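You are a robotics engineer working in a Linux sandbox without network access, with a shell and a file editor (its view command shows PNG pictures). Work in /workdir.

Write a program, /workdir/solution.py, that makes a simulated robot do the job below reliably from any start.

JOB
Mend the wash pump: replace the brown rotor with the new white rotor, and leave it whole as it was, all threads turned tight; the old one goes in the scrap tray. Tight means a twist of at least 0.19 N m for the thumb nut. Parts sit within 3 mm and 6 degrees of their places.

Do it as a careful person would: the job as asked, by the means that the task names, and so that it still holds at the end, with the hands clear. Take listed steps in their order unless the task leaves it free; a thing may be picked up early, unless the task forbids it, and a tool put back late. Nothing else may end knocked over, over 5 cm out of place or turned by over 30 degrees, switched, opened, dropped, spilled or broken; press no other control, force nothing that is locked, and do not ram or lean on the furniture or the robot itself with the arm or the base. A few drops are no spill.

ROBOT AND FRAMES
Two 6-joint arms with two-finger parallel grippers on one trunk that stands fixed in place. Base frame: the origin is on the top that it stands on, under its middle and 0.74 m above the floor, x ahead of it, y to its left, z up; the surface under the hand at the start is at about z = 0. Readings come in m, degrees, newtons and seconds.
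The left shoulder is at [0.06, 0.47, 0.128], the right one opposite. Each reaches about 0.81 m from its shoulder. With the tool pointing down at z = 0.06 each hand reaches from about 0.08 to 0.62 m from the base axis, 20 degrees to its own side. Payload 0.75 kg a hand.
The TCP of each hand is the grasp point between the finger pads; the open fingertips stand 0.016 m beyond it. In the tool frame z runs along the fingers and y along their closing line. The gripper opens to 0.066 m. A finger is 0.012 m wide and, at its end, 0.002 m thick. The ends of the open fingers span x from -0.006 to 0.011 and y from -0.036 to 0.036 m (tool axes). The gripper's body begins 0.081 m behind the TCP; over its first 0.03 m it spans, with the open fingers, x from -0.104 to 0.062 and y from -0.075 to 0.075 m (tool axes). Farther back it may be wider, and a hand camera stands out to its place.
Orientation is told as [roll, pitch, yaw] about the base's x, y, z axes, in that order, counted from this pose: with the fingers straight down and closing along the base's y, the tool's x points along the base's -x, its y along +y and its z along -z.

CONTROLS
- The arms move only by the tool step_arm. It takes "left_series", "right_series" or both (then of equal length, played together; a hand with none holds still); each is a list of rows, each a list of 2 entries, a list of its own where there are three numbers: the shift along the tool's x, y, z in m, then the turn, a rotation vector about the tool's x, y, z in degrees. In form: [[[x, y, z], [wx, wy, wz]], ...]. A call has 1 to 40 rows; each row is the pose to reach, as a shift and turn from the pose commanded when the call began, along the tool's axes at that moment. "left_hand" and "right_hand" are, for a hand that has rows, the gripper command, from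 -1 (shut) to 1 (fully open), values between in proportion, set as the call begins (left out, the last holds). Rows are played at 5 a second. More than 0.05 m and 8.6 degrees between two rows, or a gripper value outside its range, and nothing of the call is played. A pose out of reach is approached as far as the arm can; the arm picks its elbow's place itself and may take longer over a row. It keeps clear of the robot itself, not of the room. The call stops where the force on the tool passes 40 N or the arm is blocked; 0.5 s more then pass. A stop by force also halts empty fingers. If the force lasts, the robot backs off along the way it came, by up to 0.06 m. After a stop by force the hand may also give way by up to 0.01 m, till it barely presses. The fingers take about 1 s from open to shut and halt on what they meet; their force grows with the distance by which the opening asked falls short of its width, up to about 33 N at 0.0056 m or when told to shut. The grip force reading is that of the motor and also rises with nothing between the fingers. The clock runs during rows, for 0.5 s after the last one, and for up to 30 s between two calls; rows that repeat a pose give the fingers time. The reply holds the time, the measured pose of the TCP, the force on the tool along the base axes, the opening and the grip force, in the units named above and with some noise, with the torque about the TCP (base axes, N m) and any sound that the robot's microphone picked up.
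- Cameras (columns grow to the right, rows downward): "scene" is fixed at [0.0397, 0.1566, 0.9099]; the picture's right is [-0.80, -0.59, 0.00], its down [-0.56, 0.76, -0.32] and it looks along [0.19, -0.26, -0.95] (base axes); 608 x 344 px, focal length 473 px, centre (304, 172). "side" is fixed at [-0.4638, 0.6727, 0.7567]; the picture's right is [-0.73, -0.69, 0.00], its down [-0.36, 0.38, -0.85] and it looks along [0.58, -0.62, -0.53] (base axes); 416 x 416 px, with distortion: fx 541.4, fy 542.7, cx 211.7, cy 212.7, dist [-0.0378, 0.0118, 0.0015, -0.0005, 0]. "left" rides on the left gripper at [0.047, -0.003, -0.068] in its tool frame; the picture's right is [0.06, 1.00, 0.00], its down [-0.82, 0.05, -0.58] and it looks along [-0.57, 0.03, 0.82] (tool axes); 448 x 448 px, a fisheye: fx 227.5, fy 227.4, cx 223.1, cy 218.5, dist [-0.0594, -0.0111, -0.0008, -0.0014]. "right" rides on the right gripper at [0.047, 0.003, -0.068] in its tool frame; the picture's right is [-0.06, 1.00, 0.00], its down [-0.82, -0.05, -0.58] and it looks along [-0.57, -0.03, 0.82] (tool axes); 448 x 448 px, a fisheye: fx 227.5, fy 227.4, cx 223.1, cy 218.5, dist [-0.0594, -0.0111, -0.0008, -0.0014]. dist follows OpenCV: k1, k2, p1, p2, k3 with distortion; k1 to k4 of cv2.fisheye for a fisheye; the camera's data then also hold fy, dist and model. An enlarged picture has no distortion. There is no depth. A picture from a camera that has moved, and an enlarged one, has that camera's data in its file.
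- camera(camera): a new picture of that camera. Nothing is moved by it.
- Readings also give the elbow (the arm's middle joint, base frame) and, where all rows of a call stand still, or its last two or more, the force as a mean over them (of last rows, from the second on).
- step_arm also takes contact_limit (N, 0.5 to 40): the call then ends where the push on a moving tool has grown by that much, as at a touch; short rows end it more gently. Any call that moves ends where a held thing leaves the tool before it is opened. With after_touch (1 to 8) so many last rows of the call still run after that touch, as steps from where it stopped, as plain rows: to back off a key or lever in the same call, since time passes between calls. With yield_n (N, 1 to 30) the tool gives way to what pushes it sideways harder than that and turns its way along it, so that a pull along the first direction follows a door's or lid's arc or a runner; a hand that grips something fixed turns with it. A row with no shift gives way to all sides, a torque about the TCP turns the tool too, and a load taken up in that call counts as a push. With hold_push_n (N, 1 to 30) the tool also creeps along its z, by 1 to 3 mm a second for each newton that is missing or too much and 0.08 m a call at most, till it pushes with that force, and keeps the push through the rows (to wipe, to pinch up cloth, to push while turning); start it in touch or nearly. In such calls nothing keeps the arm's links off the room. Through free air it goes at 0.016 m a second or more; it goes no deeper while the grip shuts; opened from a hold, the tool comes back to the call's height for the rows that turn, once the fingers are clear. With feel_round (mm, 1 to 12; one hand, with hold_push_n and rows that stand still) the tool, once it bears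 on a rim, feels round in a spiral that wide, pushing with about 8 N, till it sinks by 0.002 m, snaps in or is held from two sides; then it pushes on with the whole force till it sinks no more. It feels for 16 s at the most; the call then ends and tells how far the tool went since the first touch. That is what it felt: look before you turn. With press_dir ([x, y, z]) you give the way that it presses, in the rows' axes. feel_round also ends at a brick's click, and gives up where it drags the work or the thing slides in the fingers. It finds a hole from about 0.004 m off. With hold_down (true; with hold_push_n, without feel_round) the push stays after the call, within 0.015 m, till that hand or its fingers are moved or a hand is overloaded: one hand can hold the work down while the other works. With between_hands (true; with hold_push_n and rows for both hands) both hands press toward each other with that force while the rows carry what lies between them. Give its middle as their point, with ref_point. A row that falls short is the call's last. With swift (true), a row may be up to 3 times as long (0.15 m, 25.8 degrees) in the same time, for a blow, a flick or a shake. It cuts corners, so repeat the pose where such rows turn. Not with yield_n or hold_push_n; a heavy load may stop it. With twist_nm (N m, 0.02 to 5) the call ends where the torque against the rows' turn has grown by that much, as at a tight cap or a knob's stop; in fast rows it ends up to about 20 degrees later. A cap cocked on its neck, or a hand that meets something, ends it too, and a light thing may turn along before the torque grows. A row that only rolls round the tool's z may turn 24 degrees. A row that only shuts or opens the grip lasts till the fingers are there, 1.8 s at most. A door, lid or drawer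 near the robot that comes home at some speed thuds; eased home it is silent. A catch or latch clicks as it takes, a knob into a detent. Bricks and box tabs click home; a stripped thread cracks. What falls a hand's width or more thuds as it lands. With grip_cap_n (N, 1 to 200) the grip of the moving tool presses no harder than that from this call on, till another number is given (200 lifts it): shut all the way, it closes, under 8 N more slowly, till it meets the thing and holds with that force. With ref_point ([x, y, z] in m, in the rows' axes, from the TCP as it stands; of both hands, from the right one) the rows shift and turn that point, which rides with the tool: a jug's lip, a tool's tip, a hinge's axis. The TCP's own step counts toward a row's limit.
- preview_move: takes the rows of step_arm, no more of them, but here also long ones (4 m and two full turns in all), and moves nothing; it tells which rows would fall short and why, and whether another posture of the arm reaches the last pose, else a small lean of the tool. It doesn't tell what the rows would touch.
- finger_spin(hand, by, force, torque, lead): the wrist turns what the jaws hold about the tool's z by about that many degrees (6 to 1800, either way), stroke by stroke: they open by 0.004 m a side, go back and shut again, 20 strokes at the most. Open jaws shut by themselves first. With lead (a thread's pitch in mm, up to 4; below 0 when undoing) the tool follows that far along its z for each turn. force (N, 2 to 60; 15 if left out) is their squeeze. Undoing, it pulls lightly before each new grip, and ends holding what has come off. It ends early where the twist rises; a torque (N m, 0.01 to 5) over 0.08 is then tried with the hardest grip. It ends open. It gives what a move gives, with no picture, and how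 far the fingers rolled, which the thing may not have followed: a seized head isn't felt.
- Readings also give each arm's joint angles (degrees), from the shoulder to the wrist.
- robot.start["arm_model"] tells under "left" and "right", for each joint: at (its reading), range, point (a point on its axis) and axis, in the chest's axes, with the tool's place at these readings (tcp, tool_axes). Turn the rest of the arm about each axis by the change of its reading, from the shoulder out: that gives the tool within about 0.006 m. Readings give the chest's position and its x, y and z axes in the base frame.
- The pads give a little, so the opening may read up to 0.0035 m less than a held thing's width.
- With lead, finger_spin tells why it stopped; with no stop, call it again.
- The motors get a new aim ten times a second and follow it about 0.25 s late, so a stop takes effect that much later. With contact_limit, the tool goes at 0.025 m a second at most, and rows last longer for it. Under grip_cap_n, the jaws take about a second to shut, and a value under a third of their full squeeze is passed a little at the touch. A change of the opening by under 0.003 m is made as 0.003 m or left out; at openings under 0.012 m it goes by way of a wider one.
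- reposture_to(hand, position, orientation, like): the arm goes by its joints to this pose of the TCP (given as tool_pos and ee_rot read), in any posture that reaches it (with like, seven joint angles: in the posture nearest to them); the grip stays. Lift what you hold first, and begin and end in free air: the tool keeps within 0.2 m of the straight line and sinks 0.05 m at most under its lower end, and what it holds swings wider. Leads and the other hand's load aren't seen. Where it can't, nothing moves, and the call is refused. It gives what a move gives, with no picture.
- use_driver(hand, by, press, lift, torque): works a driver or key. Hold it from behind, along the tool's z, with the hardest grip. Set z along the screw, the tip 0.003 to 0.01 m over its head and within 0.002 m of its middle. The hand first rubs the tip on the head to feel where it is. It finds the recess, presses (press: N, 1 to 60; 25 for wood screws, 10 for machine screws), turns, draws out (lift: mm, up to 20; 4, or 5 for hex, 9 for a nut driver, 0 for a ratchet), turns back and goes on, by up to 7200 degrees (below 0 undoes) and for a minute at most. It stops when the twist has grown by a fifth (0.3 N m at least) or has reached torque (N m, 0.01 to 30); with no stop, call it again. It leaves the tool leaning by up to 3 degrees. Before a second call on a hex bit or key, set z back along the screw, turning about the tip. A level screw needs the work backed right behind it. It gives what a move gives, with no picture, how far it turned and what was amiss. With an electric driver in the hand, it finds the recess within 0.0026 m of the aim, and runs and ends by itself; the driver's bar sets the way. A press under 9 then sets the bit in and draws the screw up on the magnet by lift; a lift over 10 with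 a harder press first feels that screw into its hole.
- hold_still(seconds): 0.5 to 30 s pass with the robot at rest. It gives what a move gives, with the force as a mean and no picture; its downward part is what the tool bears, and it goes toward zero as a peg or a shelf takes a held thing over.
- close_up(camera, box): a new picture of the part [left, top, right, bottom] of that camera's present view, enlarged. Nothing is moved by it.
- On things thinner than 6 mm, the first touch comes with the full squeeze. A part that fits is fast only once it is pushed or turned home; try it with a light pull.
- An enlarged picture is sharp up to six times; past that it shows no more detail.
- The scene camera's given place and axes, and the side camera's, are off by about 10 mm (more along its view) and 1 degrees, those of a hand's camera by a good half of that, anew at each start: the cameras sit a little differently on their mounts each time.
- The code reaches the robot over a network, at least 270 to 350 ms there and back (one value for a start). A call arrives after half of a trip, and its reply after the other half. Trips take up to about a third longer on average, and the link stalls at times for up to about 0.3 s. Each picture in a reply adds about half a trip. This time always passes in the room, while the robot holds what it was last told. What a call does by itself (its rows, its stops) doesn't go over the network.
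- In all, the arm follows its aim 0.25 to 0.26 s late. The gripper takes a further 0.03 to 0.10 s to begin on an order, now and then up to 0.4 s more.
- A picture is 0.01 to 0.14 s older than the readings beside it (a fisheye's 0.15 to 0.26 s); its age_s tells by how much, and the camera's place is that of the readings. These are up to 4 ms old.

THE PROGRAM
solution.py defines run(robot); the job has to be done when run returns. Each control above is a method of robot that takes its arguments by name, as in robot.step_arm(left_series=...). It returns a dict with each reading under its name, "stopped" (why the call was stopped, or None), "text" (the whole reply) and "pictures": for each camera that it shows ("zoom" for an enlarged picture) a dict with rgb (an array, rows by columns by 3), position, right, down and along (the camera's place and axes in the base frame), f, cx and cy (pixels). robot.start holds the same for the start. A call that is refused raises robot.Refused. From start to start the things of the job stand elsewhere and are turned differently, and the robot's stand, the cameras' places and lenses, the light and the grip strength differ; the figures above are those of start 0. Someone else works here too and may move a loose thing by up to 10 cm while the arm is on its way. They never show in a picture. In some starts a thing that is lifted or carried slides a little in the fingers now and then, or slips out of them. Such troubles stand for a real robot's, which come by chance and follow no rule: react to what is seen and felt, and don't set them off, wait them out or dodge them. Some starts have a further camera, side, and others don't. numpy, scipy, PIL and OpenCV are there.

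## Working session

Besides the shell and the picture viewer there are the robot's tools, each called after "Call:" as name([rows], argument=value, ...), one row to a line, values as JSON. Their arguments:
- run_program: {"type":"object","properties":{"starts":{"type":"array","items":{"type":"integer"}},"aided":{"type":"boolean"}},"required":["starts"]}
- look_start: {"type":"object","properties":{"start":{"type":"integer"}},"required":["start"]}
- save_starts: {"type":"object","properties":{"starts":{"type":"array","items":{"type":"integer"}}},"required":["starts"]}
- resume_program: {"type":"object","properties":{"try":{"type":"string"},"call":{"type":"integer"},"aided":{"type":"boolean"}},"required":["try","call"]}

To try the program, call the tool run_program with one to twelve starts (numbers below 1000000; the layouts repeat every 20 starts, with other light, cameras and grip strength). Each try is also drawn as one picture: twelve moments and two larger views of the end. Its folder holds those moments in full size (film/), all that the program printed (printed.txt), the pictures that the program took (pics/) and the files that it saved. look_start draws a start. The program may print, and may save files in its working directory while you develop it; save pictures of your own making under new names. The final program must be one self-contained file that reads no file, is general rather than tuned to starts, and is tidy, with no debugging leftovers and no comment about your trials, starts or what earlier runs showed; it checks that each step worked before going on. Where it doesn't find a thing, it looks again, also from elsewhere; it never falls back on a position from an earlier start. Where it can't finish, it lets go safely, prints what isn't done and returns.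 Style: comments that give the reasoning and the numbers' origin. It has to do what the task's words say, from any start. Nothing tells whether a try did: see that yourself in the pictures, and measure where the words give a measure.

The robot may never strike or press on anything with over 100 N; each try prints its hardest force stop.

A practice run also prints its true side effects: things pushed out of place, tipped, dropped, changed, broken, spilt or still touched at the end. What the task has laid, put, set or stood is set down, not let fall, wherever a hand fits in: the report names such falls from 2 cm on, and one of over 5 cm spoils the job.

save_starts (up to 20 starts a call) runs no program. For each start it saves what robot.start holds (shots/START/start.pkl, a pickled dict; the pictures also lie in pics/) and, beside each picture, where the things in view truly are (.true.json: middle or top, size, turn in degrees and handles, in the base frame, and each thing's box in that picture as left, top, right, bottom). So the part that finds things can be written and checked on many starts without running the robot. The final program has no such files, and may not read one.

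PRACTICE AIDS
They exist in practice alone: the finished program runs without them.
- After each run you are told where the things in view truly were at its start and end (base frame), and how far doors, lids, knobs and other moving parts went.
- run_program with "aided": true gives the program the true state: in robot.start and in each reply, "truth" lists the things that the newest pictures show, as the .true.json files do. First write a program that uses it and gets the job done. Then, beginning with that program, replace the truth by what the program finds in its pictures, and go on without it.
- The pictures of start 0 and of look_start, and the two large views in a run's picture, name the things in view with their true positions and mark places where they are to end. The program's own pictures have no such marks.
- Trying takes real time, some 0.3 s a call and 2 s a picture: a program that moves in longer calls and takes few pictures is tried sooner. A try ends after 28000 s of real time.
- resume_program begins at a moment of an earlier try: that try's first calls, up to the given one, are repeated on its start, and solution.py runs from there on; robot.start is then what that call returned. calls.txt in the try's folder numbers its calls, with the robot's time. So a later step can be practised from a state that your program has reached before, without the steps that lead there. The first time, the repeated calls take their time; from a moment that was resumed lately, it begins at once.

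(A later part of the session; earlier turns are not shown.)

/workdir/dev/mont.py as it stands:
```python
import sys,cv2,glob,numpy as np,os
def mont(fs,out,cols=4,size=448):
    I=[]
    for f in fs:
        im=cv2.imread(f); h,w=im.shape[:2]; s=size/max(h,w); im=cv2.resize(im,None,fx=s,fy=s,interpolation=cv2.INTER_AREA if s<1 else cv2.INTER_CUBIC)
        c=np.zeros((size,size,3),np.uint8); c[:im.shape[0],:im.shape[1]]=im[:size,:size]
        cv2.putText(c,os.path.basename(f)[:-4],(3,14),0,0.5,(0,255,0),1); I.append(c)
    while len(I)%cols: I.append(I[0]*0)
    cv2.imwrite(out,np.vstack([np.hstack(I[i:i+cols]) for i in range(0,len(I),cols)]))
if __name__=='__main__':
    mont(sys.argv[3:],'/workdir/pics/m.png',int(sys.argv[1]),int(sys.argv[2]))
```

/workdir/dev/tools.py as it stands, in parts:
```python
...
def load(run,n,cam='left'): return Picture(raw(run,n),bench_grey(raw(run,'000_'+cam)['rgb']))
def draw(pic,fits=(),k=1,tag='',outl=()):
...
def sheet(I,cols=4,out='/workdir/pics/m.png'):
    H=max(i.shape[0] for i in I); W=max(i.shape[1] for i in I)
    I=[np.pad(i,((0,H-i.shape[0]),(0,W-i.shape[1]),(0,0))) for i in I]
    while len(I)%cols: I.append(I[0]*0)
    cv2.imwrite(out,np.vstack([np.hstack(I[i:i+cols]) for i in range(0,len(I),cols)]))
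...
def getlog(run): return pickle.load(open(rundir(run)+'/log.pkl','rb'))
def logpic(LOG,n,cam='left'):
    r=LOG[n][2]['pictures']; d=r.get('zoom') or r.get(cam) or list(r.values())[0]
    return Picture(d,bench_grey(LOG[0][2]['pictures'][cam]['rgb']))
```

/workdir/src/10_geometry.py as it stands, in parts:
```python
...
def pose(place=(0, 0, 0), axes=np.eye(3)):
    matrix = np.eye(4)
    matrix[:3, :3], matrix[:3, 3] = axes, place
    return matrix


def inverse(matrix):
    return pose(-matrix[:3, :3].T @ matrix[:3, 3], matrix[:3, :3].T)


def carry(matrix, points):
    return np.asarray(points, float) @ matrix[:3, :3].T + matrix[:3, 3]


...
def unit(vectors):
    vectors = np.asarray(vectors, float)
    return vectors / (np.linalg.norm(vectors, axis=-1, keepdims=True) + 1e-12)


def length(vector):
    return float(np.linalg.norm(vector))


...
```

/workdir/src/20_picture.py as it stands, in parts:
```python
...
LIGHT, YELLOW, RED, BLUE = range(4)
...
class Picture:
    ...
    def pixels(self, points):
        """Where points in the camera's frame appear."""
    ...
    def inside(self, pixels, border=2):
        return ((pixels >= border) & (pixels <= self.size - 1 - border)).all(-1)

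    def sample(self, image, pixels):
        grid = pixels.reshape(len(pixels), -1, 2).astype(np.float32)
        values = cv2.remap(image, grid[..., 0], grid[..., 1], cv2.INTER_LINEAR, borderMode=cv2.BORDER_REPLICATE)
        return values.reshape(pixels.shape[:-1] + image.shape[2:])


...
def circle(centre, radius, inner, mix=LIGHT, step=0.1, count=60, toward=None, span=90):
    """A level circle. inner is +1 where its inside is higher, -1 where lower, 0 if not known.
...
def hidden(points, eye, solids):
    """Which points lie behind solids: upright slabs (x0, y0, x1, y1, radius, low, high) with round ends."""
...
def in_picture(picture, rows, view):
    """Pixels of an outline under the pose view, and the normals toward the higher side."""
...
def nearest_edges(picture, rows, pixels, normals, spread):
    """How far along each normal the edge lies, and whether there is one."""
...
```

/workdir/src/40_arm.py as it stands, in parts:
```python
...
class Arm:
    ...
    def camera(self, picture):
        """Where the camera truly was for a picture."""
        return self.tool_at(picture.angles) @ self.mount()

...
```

```bash
cd /workdir; cat > dev/track.py <<'E'
exec(open('/workdir/dev/tools.py').read())
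LOG=getlog(sys.argv[1]); last={}
for n,(name,k,r) in enumerate(LOG):
    t=r.get('truth')
    if not t: continue
    T=t['things'] if isinstance(t,dict) else t; cnt={}
    for x in T:
        if 'centre' not in x: continue
        c=1000*np.array(x['centre']); key=x['name']
        prev=last.setdefault(key,[])
        if not any(np.linalg.norm(c-p)<3 for p in prev[-2 if key=='thumb nut' else -1:]):
            prev.append(c)
            if n: print(n,r.get('clock'),key,c,x['yaw'],x['tilt'],'| tool',1000*np.array(r.get('left_tool_pos',[0,0,0])))
E
python dev/track.py $PWD/runs/012_start6 | grep -v nut; grep -n "housing off\|^motor\|whole\|^nut\|housing on\|ring on" runs/012_start6/printed.txt | awk '{printf "%s; ", $0}'; echo; grep "housing off\|^motor\|whole\|^nut\|housing on\|ring on" runs/012_start12/printed.txt | awk '{printf "%s; ", $0}'
```

```text
213 735.2 pump housing [236.  30.  95.] -89.0 0 | tool [218.6  33.3 123.7]
215 738.0 pump housing [236.  31. 113.] -89.0 0 | tool [217.9  33.6 142.5]
217 741.3 pump housing [235.  31. 144.] -89.0 1 | tool [217.5  34.  173.2]
219 745.9 pump housing [288. 285.  55.] -90.0 1 | tool [269.  285.9  83.1]
220 751.4 pump housing [285. 288.  43.] -89.0 1 | tool [266.1 288.7  72.1]
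223 764.5 pump housing [288. 289.  28.] -90.0 0 | tool [268.8 289.4  56.7]
274 879.1 diffuser ring [220.  30.  80.] -90.0 1 | tool [217.9  32.9  99.6]
276 882.4 diffuser ring [220.  31. 104.] -89.0 0 | tool [217.7  33.7 123.7]
278 886.0 diffuser ring [259. 167.  40.] -90.0 1 | tool [256.6 169.6  59.1]
279 891.5 diffuser ring [261. 168.  29.] -89.0 1 | tool [258.7 170.2  48.4]
280 897.0 diffuser ring [259. 170.  28.] -90.0 0 | tool [256.8 172.5  46.9]
284 915.6 diffuser ring [260. 169.  13.] -89.0 0 | tool [257.8 171.7  31.6]
295 938.0 pump housing [233. 272.  28.] -86.0 0 | tool [258.6 197.5  91.1]
339 1054.9 brown rotor [220.  31.  66.] -89.0 0 | tool [217.8  33.7  93.7]
341 1058.2 brown rotor [220.  31.  92.] -89.0 0 | tool [217.1  34.2 119.5]
343 1063.0 brown rotor [149. 298.  48.] -89.0 1 | tool [143.  300.2  74.8]
344 1068.4 brown rotor [150. 299.  39.] -89.0 1 | tool [144.2 300.9  65.5]
348 1087.1 brown rotor [152. 299.  23.] -90.0 0 | tool [146.3 300.6  49.3]
1:whole 0 89 # 12; 2:whole 0 75 # 15; 3:whole -90 80 # 18; 4:whole -90 62 # 21; 5:whole 0 62 # 24; 6:whole -150 65 # 28; 9:nut in hand # 79; 14:nut on bench # 86; 16:nut 0 89 # 89; 17:nut 0 75 # 91; 18:nut -90 80 # 93; 19:nut -90 62 # 95; 20:nut 0 62 # 97; 21:nut -150 65 # 100; 24:nut in hand # 157; 29:nut on bench # 164; 31:nut 0 89 # 167; 32:nut 0 75 # 169; 33:nut -90 80 # 171; 34:nut -90 62 # 173; 35:nut 0 62 # 175; 36:nut -150 65 # 178; 37:housing on 0 89 # 183; 38:housing on 0 75 # 186; 39:housing on -90 80 # 189; 40:housing on -90 62 # 192; 41:housing on 0 62 # 195; 42:housing on -150 65 # 199; 62:housing off 0 89 # 229; 63:housing off 0 75 # 231; 64:housing off -90 80 # 233; 65:housing off -90 62 # 235; 66:housing off 0 62 # 237; 67:housing off -150 65 # 240; 69:ring on 0 89 # 245; 70:ring on 0 75 # 248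; 71:ring on -90 80 # 251; 72:ring on -90 62 # 254; 73:ring on 0 62 # 257; 74:ring on -150 65 # 261; 124:motor 0 89 # 370; 125:motor 0 75 # 373; 126:motor -90 80 # 376; 127:motor -90 62 # 379; 128:motor 0 62 # 382; 129:motor -150 65 # 386; 130:motor wide 0 89 # 390; 131:motor wide 0 75 # 393; 132:motor wide -90 80 # 396; 133:motor wide -90 62 # 399; 134:motor wide 0 62 # 402; 135:motor wide -150 65 # 406; 
whole 0 89 # 12; whole 0 75 # 15; whole -90 80 # 18; whole -90 62 # 21; whole 0 62 # 24; whole -150 65 # 28; nut in hand # 76; nut on bench # 83; nut 0 89 # 86; nut 0 75 # 88; nut -90 80 # 90; nut -90 62 # 92; nut 0 62 # 94; nut -150 65 # 97; nut in hand # 141; nut on bench # 148; nut 0 89 # 151; nut 0 75 # 153; nut -90 80 # 155; nut -90 62 # 157; nut 0 62 # 159; nut -150 65 # 162; housing on 0 89 # 167; housing on 0 75 # 170; housing on -90 80 # 173; housing on -90 62 # 176; housing on 0 62 # 179; housing on -150 65 # 183; housing off 0 89 # 215; housing off 0 75 # 217; housing off -90 80 # 219; housing off -90 62 # 221; housing off 0 62 # 223; housing off -150 65 # 226; ring on 0 89 # 231; ring on 0 75 # 234; ring on -90 80 # 237; ring on -90 62 # 240; ring on 0 62 # 243; ring on -150 65 # 247; motor 0 89 # 355; motor 0 75 # 358; motor -90 80 # 361; motor -90 62 # 364; motor 0 62 # 367; motor -150 65 # 371; motor wide 0 89 # 375; motor wide 0 75 # 378; motor wide -90 80 # 381; motor wide -90 62 # 384; motor wide 0 62 # 387; motor wide -150 65 # 391; 
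```

```bash
cd /workdir; cat >> dev/tools.py <<'E'
def notepic(LOG,n):
    note=LOG[n][2]['note']; p=logpic(LOG,n,note['side']); p.camera=note['camera']; p.note=note; p.n=n; return p
def rect(p,c,z,half=36,k=11):
    g=np.arange(-half*k,half*k)/k; X,Y=np.meshgrid(g,g)
    P=np.stack([c[0]-Y,c[1]-X,0*X+z],-1); u=p.pixels(carry(inverse(p.camera),P.reshape(-1,3))).reshape(X.shape+(2,))
    im=np.clip(np.sqrt(np.maximum(p.sample(p.rgb,u),0))*170,0,255).astype(np.uint8)[:,:,::-1].copy()
    for r in range(5,half+1,5):
        for a in range(0,360,90):
            cv2.ellipse(im,(half*k,half*k),(r*k,r*k),0,a-4,a+4,(0,255,0),1)
    cv2.putText(im,f'{p.n} z{z}',(3,14),0,0.5,(0,255,255),1); return im
from scipy.optimize import least_squares
def fitcirc(pics,c,r,z,inner,mix=0,step=0.05,solids=(),side=0,span=90,fixz=False,tag='',fixc=False):
    x=np.array([c[0],c[1],r,z],float); x0=x.copy()
    for spread in (6,4,2.5,1.5):
        obs=[]
        for p in pics:
            eye=p.camera[:3,3]-[x[0],x[1],0]
            rows=circle(np.array([0,0,x[3]]),x[2],inner,mix,step,90,None if not side else side*eye,span)
            rows=rows[~hidden(rows[:,:3],eye,solids)]
            if len(rows)<5: continue
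            v=inverse(p.camera)@pose((x[0],x[1],0)); u,nn=in_picture(p,rows,v); ok=p.inside(u,4)
            if ok.sum()<5: continue
            g,f=nearest_edges(p,rows[ok],u[ok],nn[ok],spread)
            obs.append((p,unit(rows[ok][f][:,:3]*[1,1,0]),(u[ok]+g[:,None]*nn[ok])[f],nn[ok][f]))
        def res(y): return np.concatenate([((p.pixels(carry(inverse(p.camera),d*y[2]+[y[0],y[1],y[3]]))-t)*nn).sum(1) for p,d,t,nn in obs]+[[1000*fixz*(y[3]-z)],1000*fixc*(y[:2]-x0[:2])])
        s=least_squares(res,x,loss='cauchy',f_scale=max(0.7,spread/2)); x=s.x
    print(f'{tag:22s} c {x[:2]} r {x[2]:.2f} z {x[3]:.2f}  n {len(s.fun)} med {np.median(np.abs(s.fun)):.2f}'); return x
E
cat > dev/m1.py <<'E'
exec(open('/workdir/dev/tools.py').read())
LOG=getlog('/workdir/runs/012_start12'); c=(220,30)
sheet([rect(notepic(LOG,355),c,58),rect(notepic(LOG,361),c,64),rect(notepic(LOG,231),c,83),rect(notepic(LOG,295),c,78)],2)
E
python dev/m1.py
```

```text
(no output)
```

View /workdir/pics/m.png

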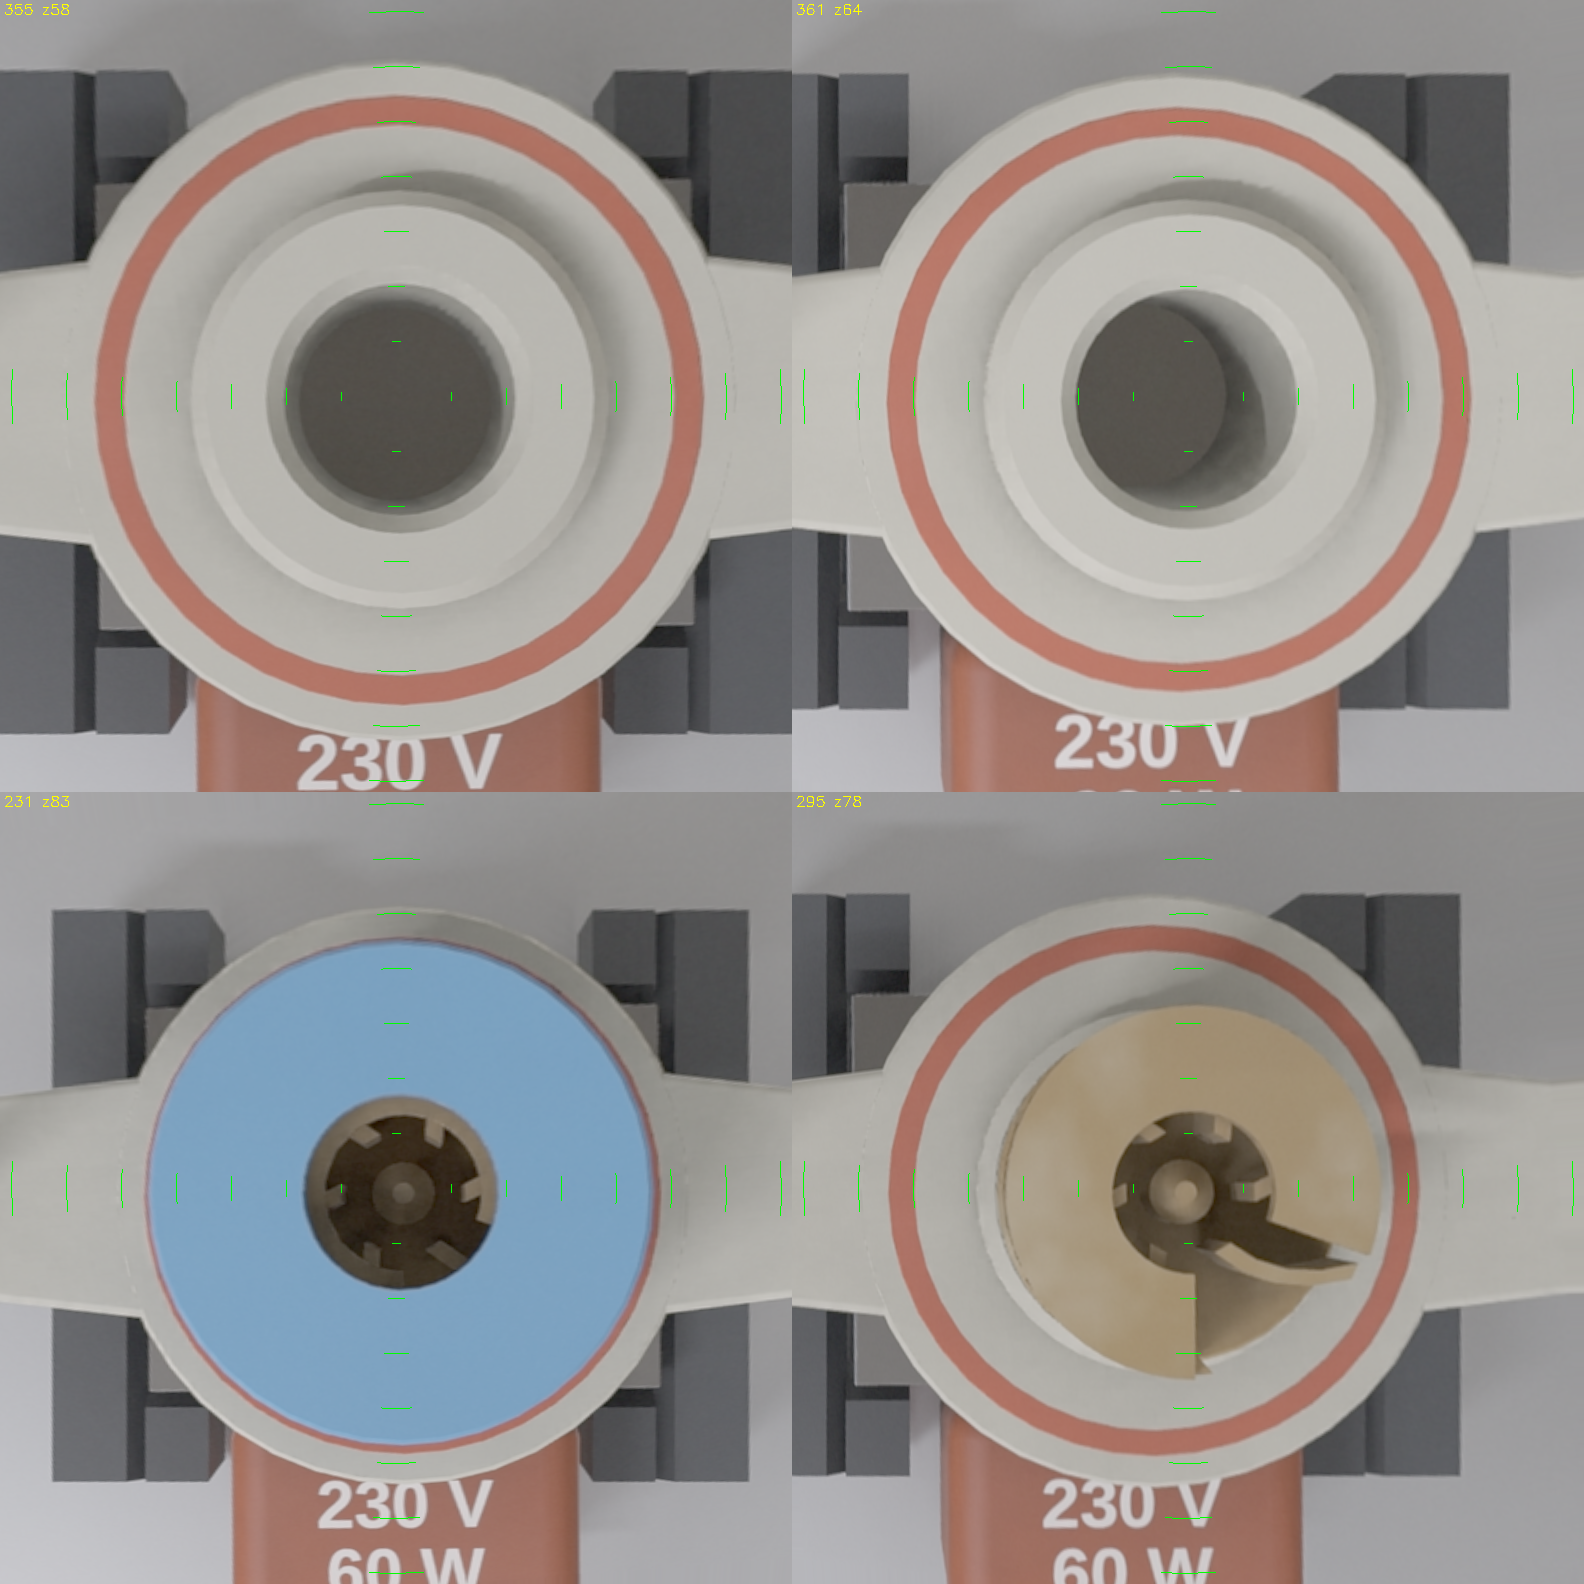

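```bash
cd /workdir; cat > dev/m2.py <<'E'
exec(open('/workdir/dev/tools.py').read())
for run,D in (('012_start12',dict(whole=[12,15,18,21,24,28],nut=[86,88,90,92,94,97],hon=[167,170,173,176,179,183],hoff=[215,217,219,221,223,226],ring=[231,234,237,240,243,247],roff=[273,275,277,279,281,284],rot=[289,292,295,298,301,305],rotoff=[339,341,343,345,347,350],mot=[355,358,361,364,367,371],wide=[375,378,381,384,387,391])),
  ('012_start6',dict(whole=[12,15,18,21,24,28],nut=[89,91,93,95,97,100],hon=[183,186,189,192,195,199],hoff=[229,231,233,235,237,240],ring=[245,248,251,254,257,261],roff=[290,292,294,296,298,301],rot=[306,309,312,315,318,322],rotoff=[354,356,358,360,362,365],mot=[370,373,376,379,382,386],wide=[390,393,396,399,402,406]))):
    LOG=getlog('/workdir/runs/'+run); c=(219.7,29.7); G={k:[notepic(LOG,n) for n in v] for k,v in D.items()}
    fitcirc(G['mot'],c,27.5,58,1,RED,0.08,tag='seal out'); m=fitcirc(G['mot'],c,25,58,-1,RED,0.08,tag='seal in')
    fitcirc(G['mot'],m,10,62.5,0,tag='bore lip',side=1); fitcirc(G['mot'],m,11.5,64,0,step=0.03,tag='bore chamfer'); fitcirc(G['mot'],m,17.3,64,0,step=0.03,tag='spigot top'); 
    fitcirc(G['ring'],c,23,82.5,1,BLUE,0.08,side=-1,tag='ring top far'); fitcirc(G['ring'],c,8.8,83,-1,BLUE,0.08,side=1,tag='ring hole near');fitcirc(G['ring'][3:],c,23,58,1,BLUE,0.08,side=1,span=60,tag='ring foot',fixz=True,fixc=True)
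    fitcirc(G['rot'],c,17,78,1,YELLOW,0.08,side=-1,tag='rotor top far'); fitcirc(G['rot'],c,7.2,78,-1,0,0.08,side=1,tag='rotor hole near')
    fitcirc(G['hon'],(220,82),3,101.5,1,0,0.1,side=-1,tag='stud top far'); fitcirc(G['hon'],(220,-22),3,101.5,1,0,0.1,side=-1,tag='stud top far')
    fitcirc(G['whole'],(220,82),12.2,104,1,YELLOW,0.1,side=-1,tag='nut top far');fitcirc(G['whole'],(220,82),3.27,104,0,YELLOW,0.1,side=1,tag='nut hole near')
    h=1000*np.array([x for x in LOG[D['hoff'][0]][2]['truth']['things'] if x['name']=='pump housing'][0]['centre'])[:2]-[16,0] if isinstance(LOG[D['hoff'][0]][2]['truth'],dict) else 1000*np.array([x for x in LOG[D['hoff'][0]][2]['truth'] if x['name']=='pump housing'][0]['centre'])[:2]-[16,0]
    print(h)
    if run.endswith('12'):
        H=G['hoff']
        sheet([rect(H[0],h,32,64,6),rect(H[2],h,32,64,6),rect(H[0],h,56,32,12),rect(H[2],h,56,32,12)],2)
E
python dev/m2.py
```

```text
seal out               c [219.6  29.7] r 27.63 z 58.00  n 543 med 0.21
seal in                c [219.64  29.68] r 24.96 z 58.12  n 543 med 0.21
bore lip               c [219.63  29.68] r 10.23 z 61.48  n 273 med 0.21
bore chamfer           c [218.91  30.47] r 10.83 z 63.41  n 494 med 0.97
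spigot top             c [219.65  29.67] r 17.00 z 62.98  n 499 med 0.21
ring top far           c [219.49  29.68] r 22.98 z 82.43  n 273 med 0.15
ring hole near         c [219.56  29.62] r 8.85 z 82.85  n 273 med 0.19
ring foot              c [219.7  29.7] r 22.83 z 58.00  n 93 med 0.61
rotor top far          c [219.6   29.46] r 17.02 z 77.80  n 198 med 0.16
rotor hole near        c [219.6   29.47] r 7.43 z 77.82  n 233 med 0.17
stud top far           c [219.2   81.65] r 3.24 z 98.85  n 205 med 0.38
stud top far           c [220.11 -22.47] r 2.99 z 99.58  n 191 med 0.58
nut top far            c [219.96  81.94] r 12.21 z 103.46  n 240 med 0.36
nut hole near          c [219.91  81.95] r 3.21 z 104.50  n 228 med 0.27
[272. 289.]
seal out               c [219.97  30.  ] r 27.64 z 57.96  n 543 med 0.20
seal in                c [220.    29.98] r 24.98 z 58.08  n 543 med 0.18
bore lip               c [219.99  29.98] r 10.21 z 61.39  n 273 med 0.16
bore chamfer           c [219.23  30.74] r 10.85 z 63.62  n 496 med 1.07
spigot top             c [220.01  29.97] r 17.01 z 62.95  n 508 med 0.18
ring top far           c [219.96  30.02] r 22.93 z 82.57  n 273 med 0.20
ring hole near         c [220.03  29.95] r 8.86 z 82.97  n 273 med 0.17
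ring foot              c [219.7  29.7] r 23.09 z 58.00  n 93 med 0.86
rotor top far          c [220.05  29.83] r 17.04 z 77.69  n 209 med 0.16
rotor hole near        c [220.02  29.86] r 7.41 z 77.78  n 233 med 0.22
stud top far           c [219.67  81.82] r 3.17 z 99.39  n 221 med 0.23
stud top far           c [220.65 -22.66] r 3.29 z 96.33  n 175 med 0.69
nut top far            c [219.94  81.96] r 12.23 z 103.29  n 251 med 0.34
nut hole near          c [219.86  82.  ] r 3.12 z 104.27  n 273 med 0.25
[272. 289.]
```

View /workdir/pics/m.png

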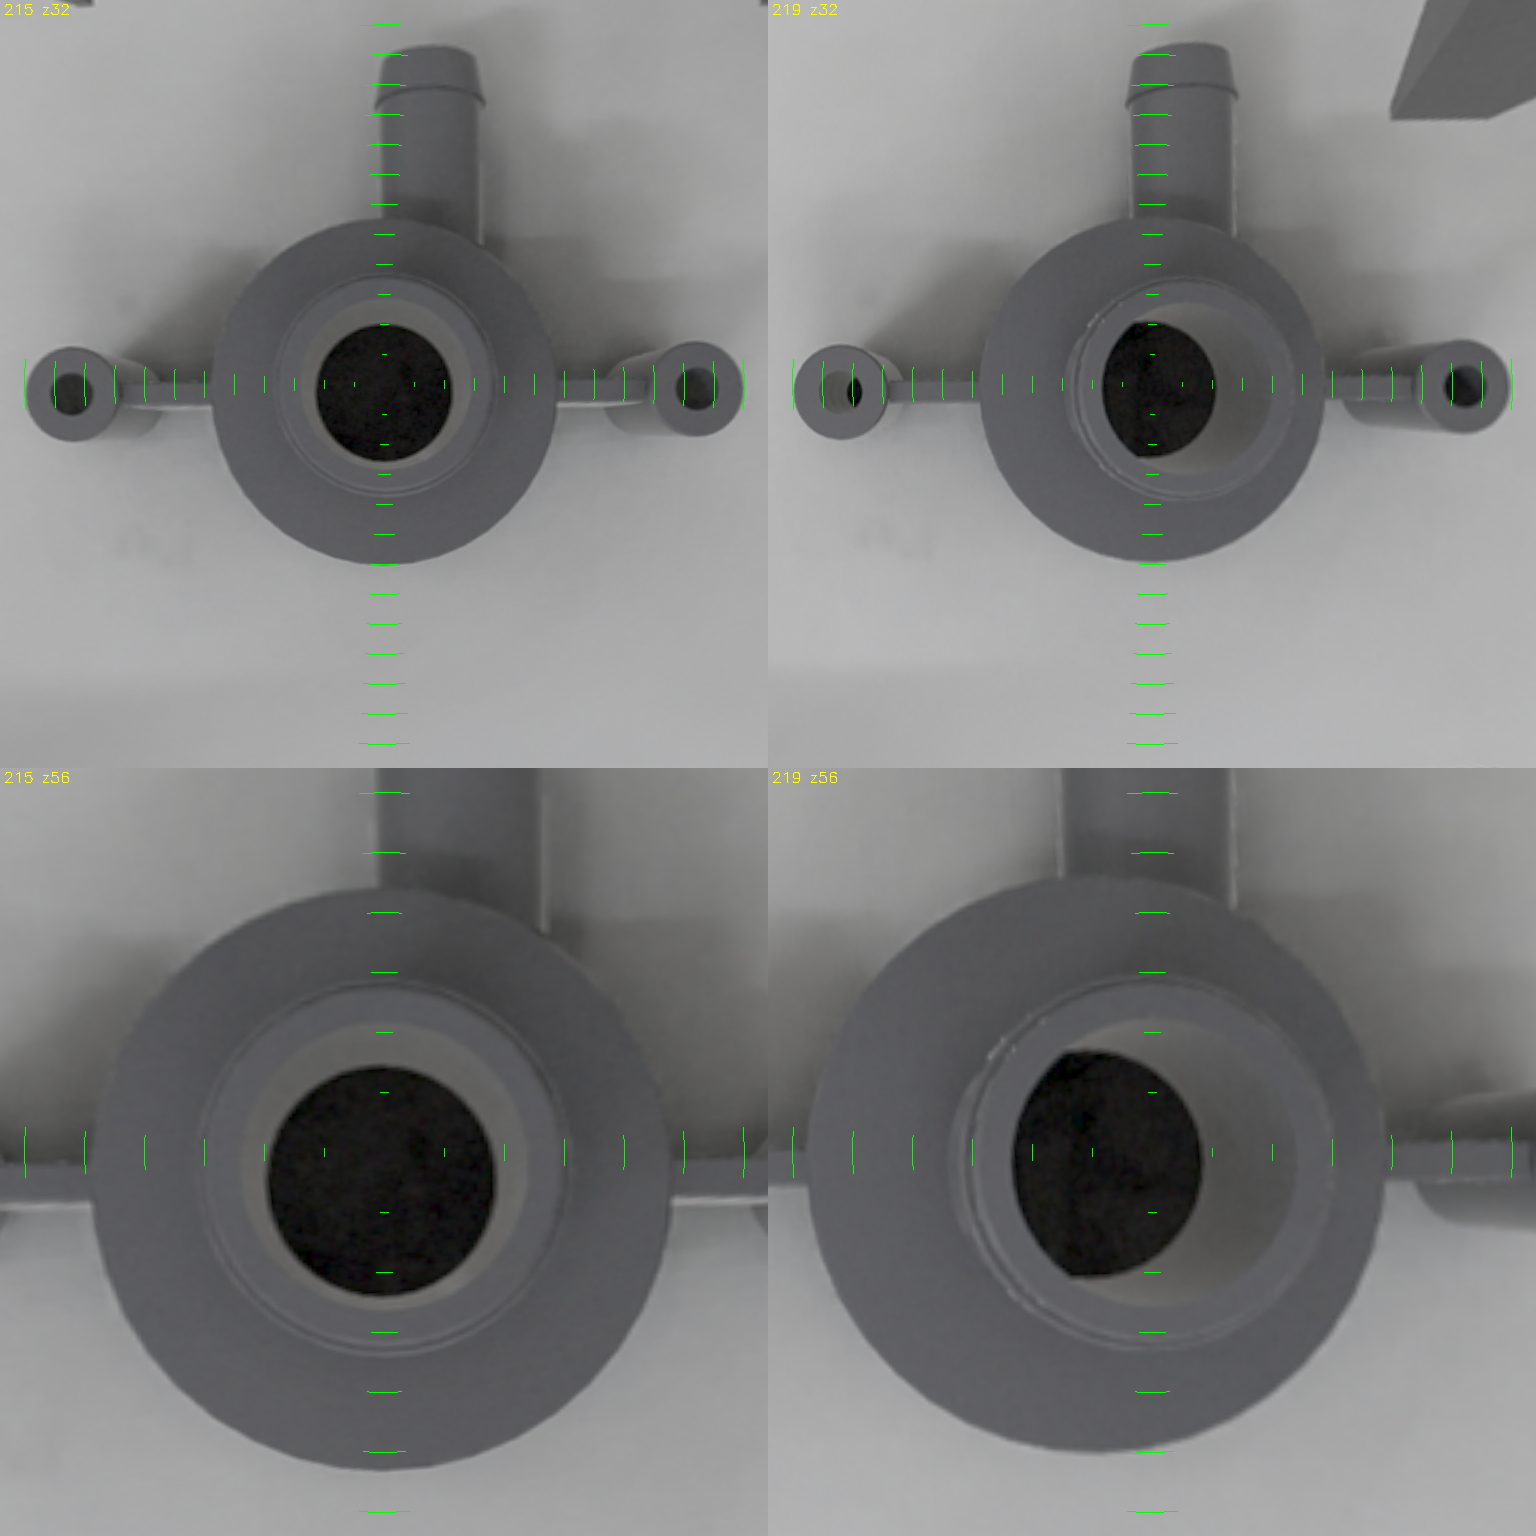

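```bash
cd /workdir; cat > dev/m3.py <<'E'
exec(open('/workdir/dev/tools.py').read())
for run,D in (('012_start12',dict(hon=[167,170,173,176,179,183],hoff=[215,217,219,221,223,226])),('012_start6',dict(hon=[183,186,189,192,195,199],hoff=[229,231,233,235,237,240]))):
    LOG=getlog('/workdir/runs/'+run); G={k:[notepic(LOG,n) for n in v] for k,v in D.items()}; H=G['hoff']; h=np.array([271.,289.])
    S=[(0,0,0,0,15.5,33,56)]
    m=fitcirc(H,h,29,32,-1,0,0.1,S,side=-1,tag='body top far')
    for s in (1,-1):
        fitcirc(H,m[:2]+[0,52*s],7.7,32,-1,0,0.1,side=-1,tag='boss top far'); fitcirc(H,m[:2]+[0,52*s],3.5,32,-1,0,0.03,side=1,span=120,tag='boss hole near')
    fitcirc(H,m,12,56,-1,0,0.02,side=1,tag='bore near'); fitcirc(H[3:],m,15,56,-1,0,0.05,side=-1,span=50,tag='tube far',fixc=True,fixz=True)
    fitcirc(H[3:],m,28.5,0,-1,0,0.05,side=1,span=50,tag='body foot',fixc=True,fixz=True)
    fitcirc(H[:3],m,11.5,29,-1,0,0.05,side=-1,span=80,tag='bore bottom')
sheet([draw(G['hoff'][3],k=1.7),draw(G['hoff'][4],k=1.7),draw(notepic(LOG,79),k=1.7),draw(notepic(LOG,97),k=1.7)],2)
E
python dev/m3.py
```

```text
body top far           c [270.95 288.99] r 28.68 z 32.14  n 137 med 0.23
boss top far           c [270.53 340.8 ] r 8.04 z 31.68  n 229 med 0.28
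boss hole near         c [270.49 340.8 ] r 3.51 z 32.51  n 335 med 0.30
boss top far           c [271.37 237.09] r 7.89 z 31.90  n 255 med 0.27
boss hole near         c [271.32 237.2 ] r 3.51 z 32.64  n 363 med 0.33
bore near              c [270.96 288.9 ] r 11.65 z 55.87  n 264 med 0.58
tube far               c [270.95 288.99] r 14.83 z 56.00  n 68 med 0.42
body foot              c [270.95 288.99] r 28.73 z 0.00  n 46 med 0.22
bore bottom            c [270.98 289.01] r 11.63 z 28.17  n 123 med 0.15
body top far           c [271.   288.32] r 28.86 z 31.86  n 134 med 0.15
boss top far           c [270.62 340.26] r 8.04 z 31.45  n 238 med 0.18
boss hole near         c [270.59 340.28] r 3.52 z 32.36  n 362 med 0.20
boss top far           c [271.48 236.33] r 7.94 z 31.96  n 246 med 0.26
boss hole near         c [271.45 236.34] r 3.52 z 32.62  n 358 med 0.21
bore near              c [271.04 288.41] r 11.77 z 56.31  n 257 med 0.29
tube far               c [271.   288.32] r 14.79 z 56.00  n 64 med 0.26
body foot              c [271.   288.32] r 28.69 z 0.00  n 44 med 0.13
bore bottom            c [271.11 288.26] r 11.90 z 26.85  n 123 med 0.13
```

View /workdir/pics/m.png

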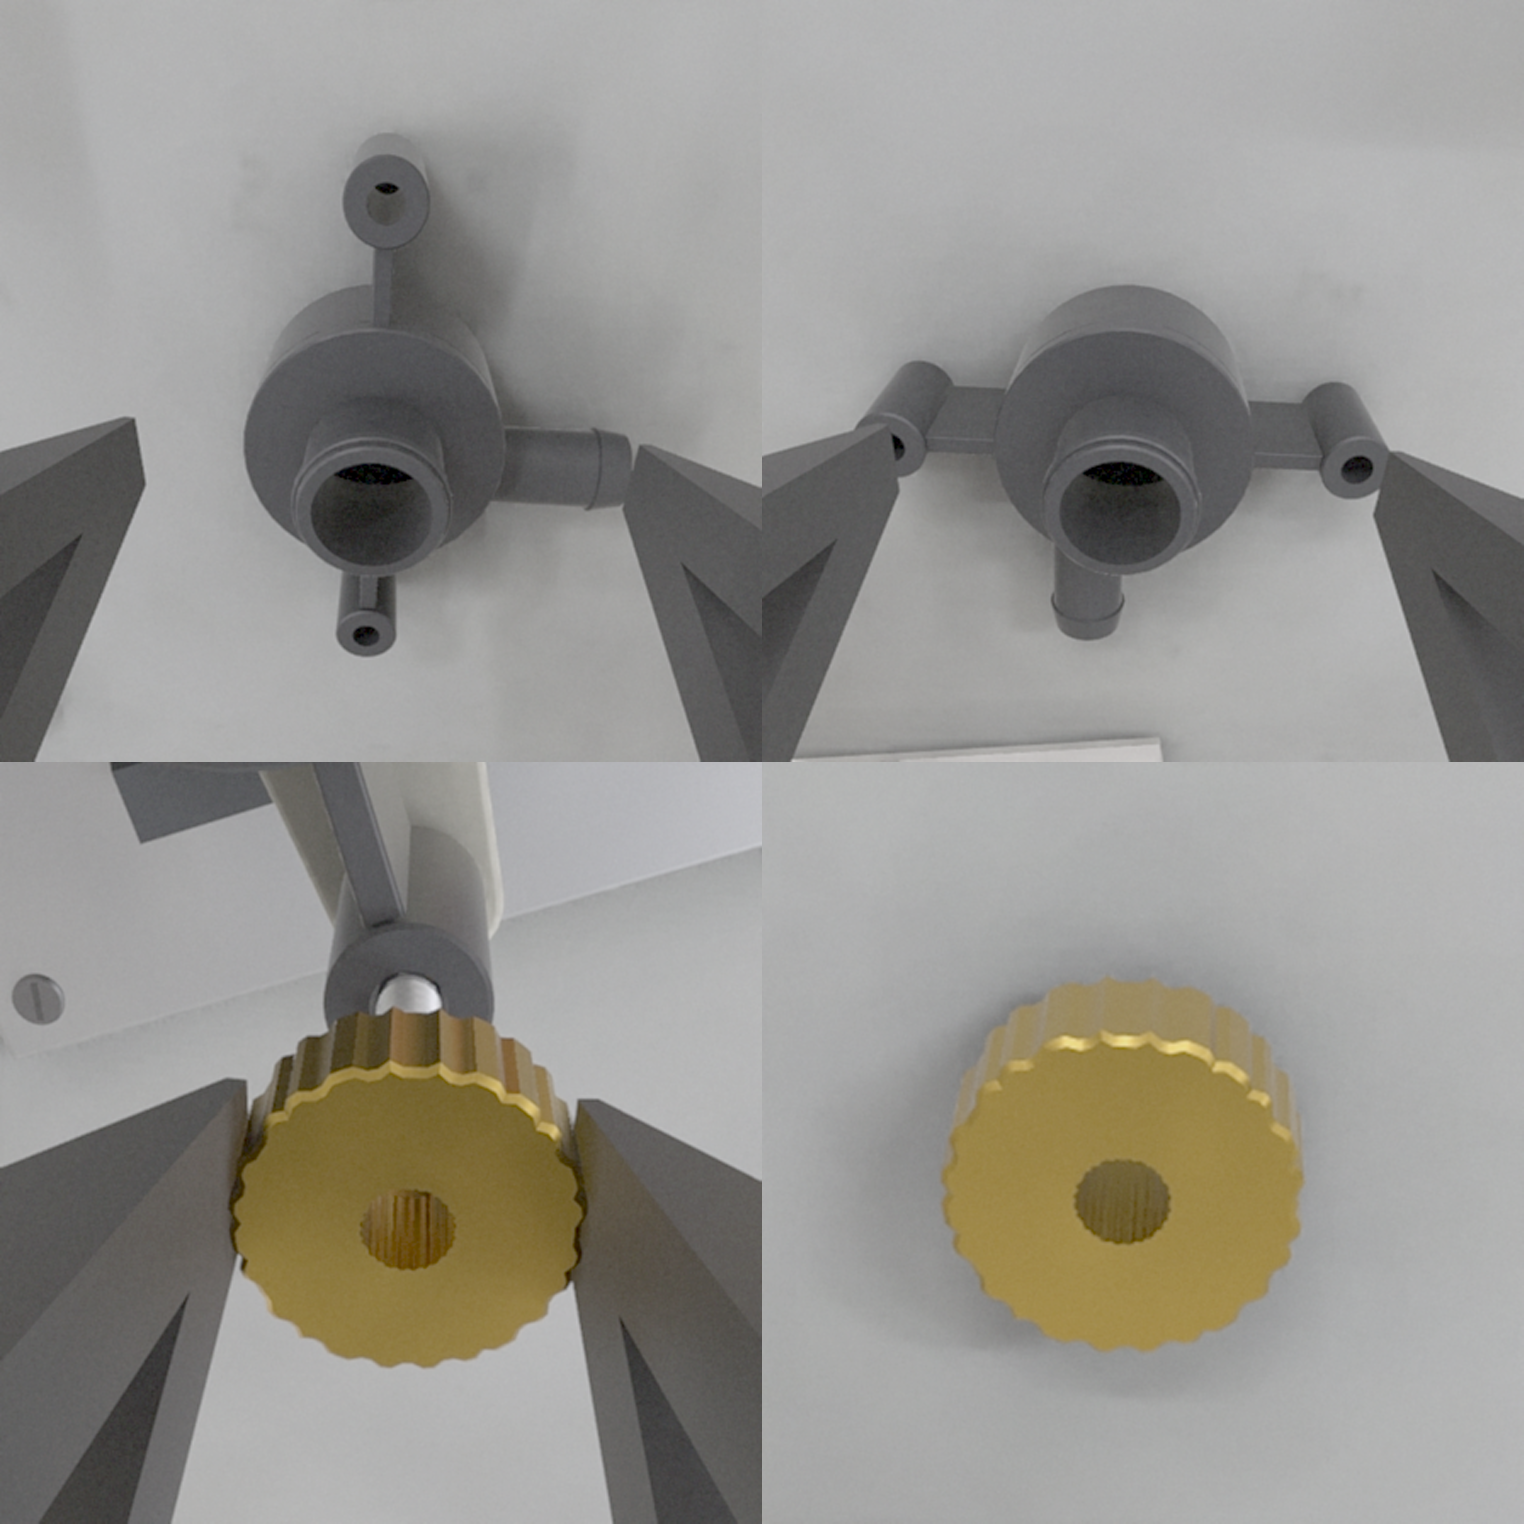

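```bash
cd /workdir; cat > dev/lay.py <<'E'
exec(open('/workdir/dev/tools.py').read())
for s in range(20):
    T={}
    for f in glob.glob(f'/workdir/shots/{s}/pics/*.true.json'):
        for x in json.load(open(f))['things']: T[x['name']]=x
    g=lambda n:1000*np.array(T[n]['centre'])[:2]
    l=g('leaflet'); a=np.radians(T['leaflet']['yaw']+90); n=np.array([np.cos(a),np.sin(a)]); t=np.array([-n[1],n[0]])
    def d(p): q=p-l; return (round(-(q@n)-96),round(abs(q@t)-210))
    p=g('pump housing')-[16,0]; w=g('white rotor') if 'white rotor' in T else np.zeros(2); tr=g('scrap tray')
    st=pickle.load(open(f'/workdir/shots/{s}/start.pkl','rb')); c=st['pictures']['scene']
    print(s,'pump',p,d(p),'white',w,d(w),'tray',tr,T['scrap tray']['yaw'],d(tr),'R',round(length(tr-[60,-470])),'cam',(1000*c['position']).round(),round(c['f']),'side' in st['pictures'])
E
python dev/lay.py; python dev/mont.py 3 608 shots/{0,2,7,9,11,16}/pics/*scene.png; python - <<'E'
import cv2,glob,numpy as np
I=[cv2.imread(glob.glob(f'/workdir/shots/{s}/pics/*scene.png')[0]) for s in (0,2,7,9,11,16,3,13,18)]
cv2.imwrite('/workdir/pics/m.png',np.vstack([np.hstack(I[i:i+3]) for i in (0,3,6)]))
E
```

```text
0 pump [170.  30.] (221, -125) white [290. 130.] (87, -45) tray [ 274. -156.] -77.0 (147, -95) R 380 cam [ 40. 157. 910.] 473 True
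1 pump [220.  30.] (261, -49) white [ 155. -100.] (341, -170) tray [ 335. -171.] -96.0 (171, -157) R 406 cam [ 80. -73. 977.] 383 True
2 pump [170.  80.] (177, -83) white [ 76. 204.] (255, 52) tray [ 230. -181.] -82.0 (149, -71) R 335 cam [-76. 160. 916.] 452 True
3 pump [220.  80.] (249, -132) white [95. 59.] (373, -104) tray [355. -44.] -111.0 (108, -15) R 518 cam [ -80. -183. 1275.] 473 True
4 pump [270.  80.] (224, -133) white [381. 216.] (102, -7) tray [ 314. -162.] -104.0 (202, -42) R 399 cam [-105. -116. 1237.] 473 True
5 pump [270.  80.] (210, -140) white [209. -45.] (248, -146) tray [ 310. -131.] -95.0 (134, -79) R 421 cam [  22.  390. 1215.] 473 True
6 pump [220.  30.] (216, -176) white [332. -35.] (116, -95) tray [ 340. -218.] -90.0 (136, 87) R 377 cam [ 33. -51. 982.] 452 True
7 pump [270.  30.] (271, -148) white [  69. -113.] (488, -155) tray [ 429. -148.] -96.0 (135, -76) R 490 cam [  15.  -80. 1277.] 473 True
8 pump [270. 130.] (290, -194) white [168.  50.] (398, -123) tray [ 301. -148.] -116.0 (283, 86) R 402 cam [106. 217. 992.] 454 True
9 pump [170. -20.] (175, -106) white [ 274. -123.] (96, -190) tray [ 235. -247.] -86.0 (162, -78) R 283 cam [-99. -62. 875.] 415 True
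10 pump [270.  30.] (212, -117) white [ 69. -68.] (397, 8) tray [ 358. -138.] 13.0 (102, 37) R 446 cam [ 92. 133. 966.] 441 True
11 pump [270. 130.] (275, -157) white [409. 112.] (136, -175) tray [453. -37.] -80.0 (92, -96) R 585 cam [109.  66. 991.] 411 True
12 pump [220.  30.] (161, -194) white [305. -65.] (76, -131) tray [ 270. -210.] -97.0 (111, 14) R 334 cam [219. -83. 965.] 473 True
13 pump [270.  80.] (174, -109) white [137. 128.] (299, -43) tray [ 328. -170.] -83.0 (151, -55) R 402 cam [ -41. -251. 1234.] 473 True
14 pump [270. 130.] (217, -37) white [102. -40.] (412, -175) tray [ 364. -123.] -101.0 (168, -117) R 461 cam [ 88. 112. 933.] 361 True
15 pump [270.  80.] (225, -139) white [124.  66.] (372, -138) tray [ 348. -119.] -69.0 (165, 66) R 454 cam [216. 121. 993.] 438 True
16 pump [170.  30.] (247, -138) white [ -73. -117.] (464, 45) tray [ 262. -177.] -109.0 (124, 52) R 356 cam [ 240.  -29. 1013.] 473 True
17 pump [270.  80.] (174, -66) white [ 177. -130.] (302, -163) tray [ 338. -138.] -85.0 (145, -128) R 433 cam [ -90. -295. 1212.] 473 TrueTraceback (most recent call last):
  File "/workdir/dev/lay.py", line 7, in <module>
    l=g('leaflet'); a=np.radians(T['leaflet']['yaw']+90); n=np.array([np.cos(a),np.sin(a)]); t=np.array([-n[1],n[0]])
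  File "/workdir/dev/lay.py", line 6, in <lambda>
    g=lambda n:1000*np.array(T[n]['centre'])[:2]
                             ~^^^
KeyError: 'leaflet'
```

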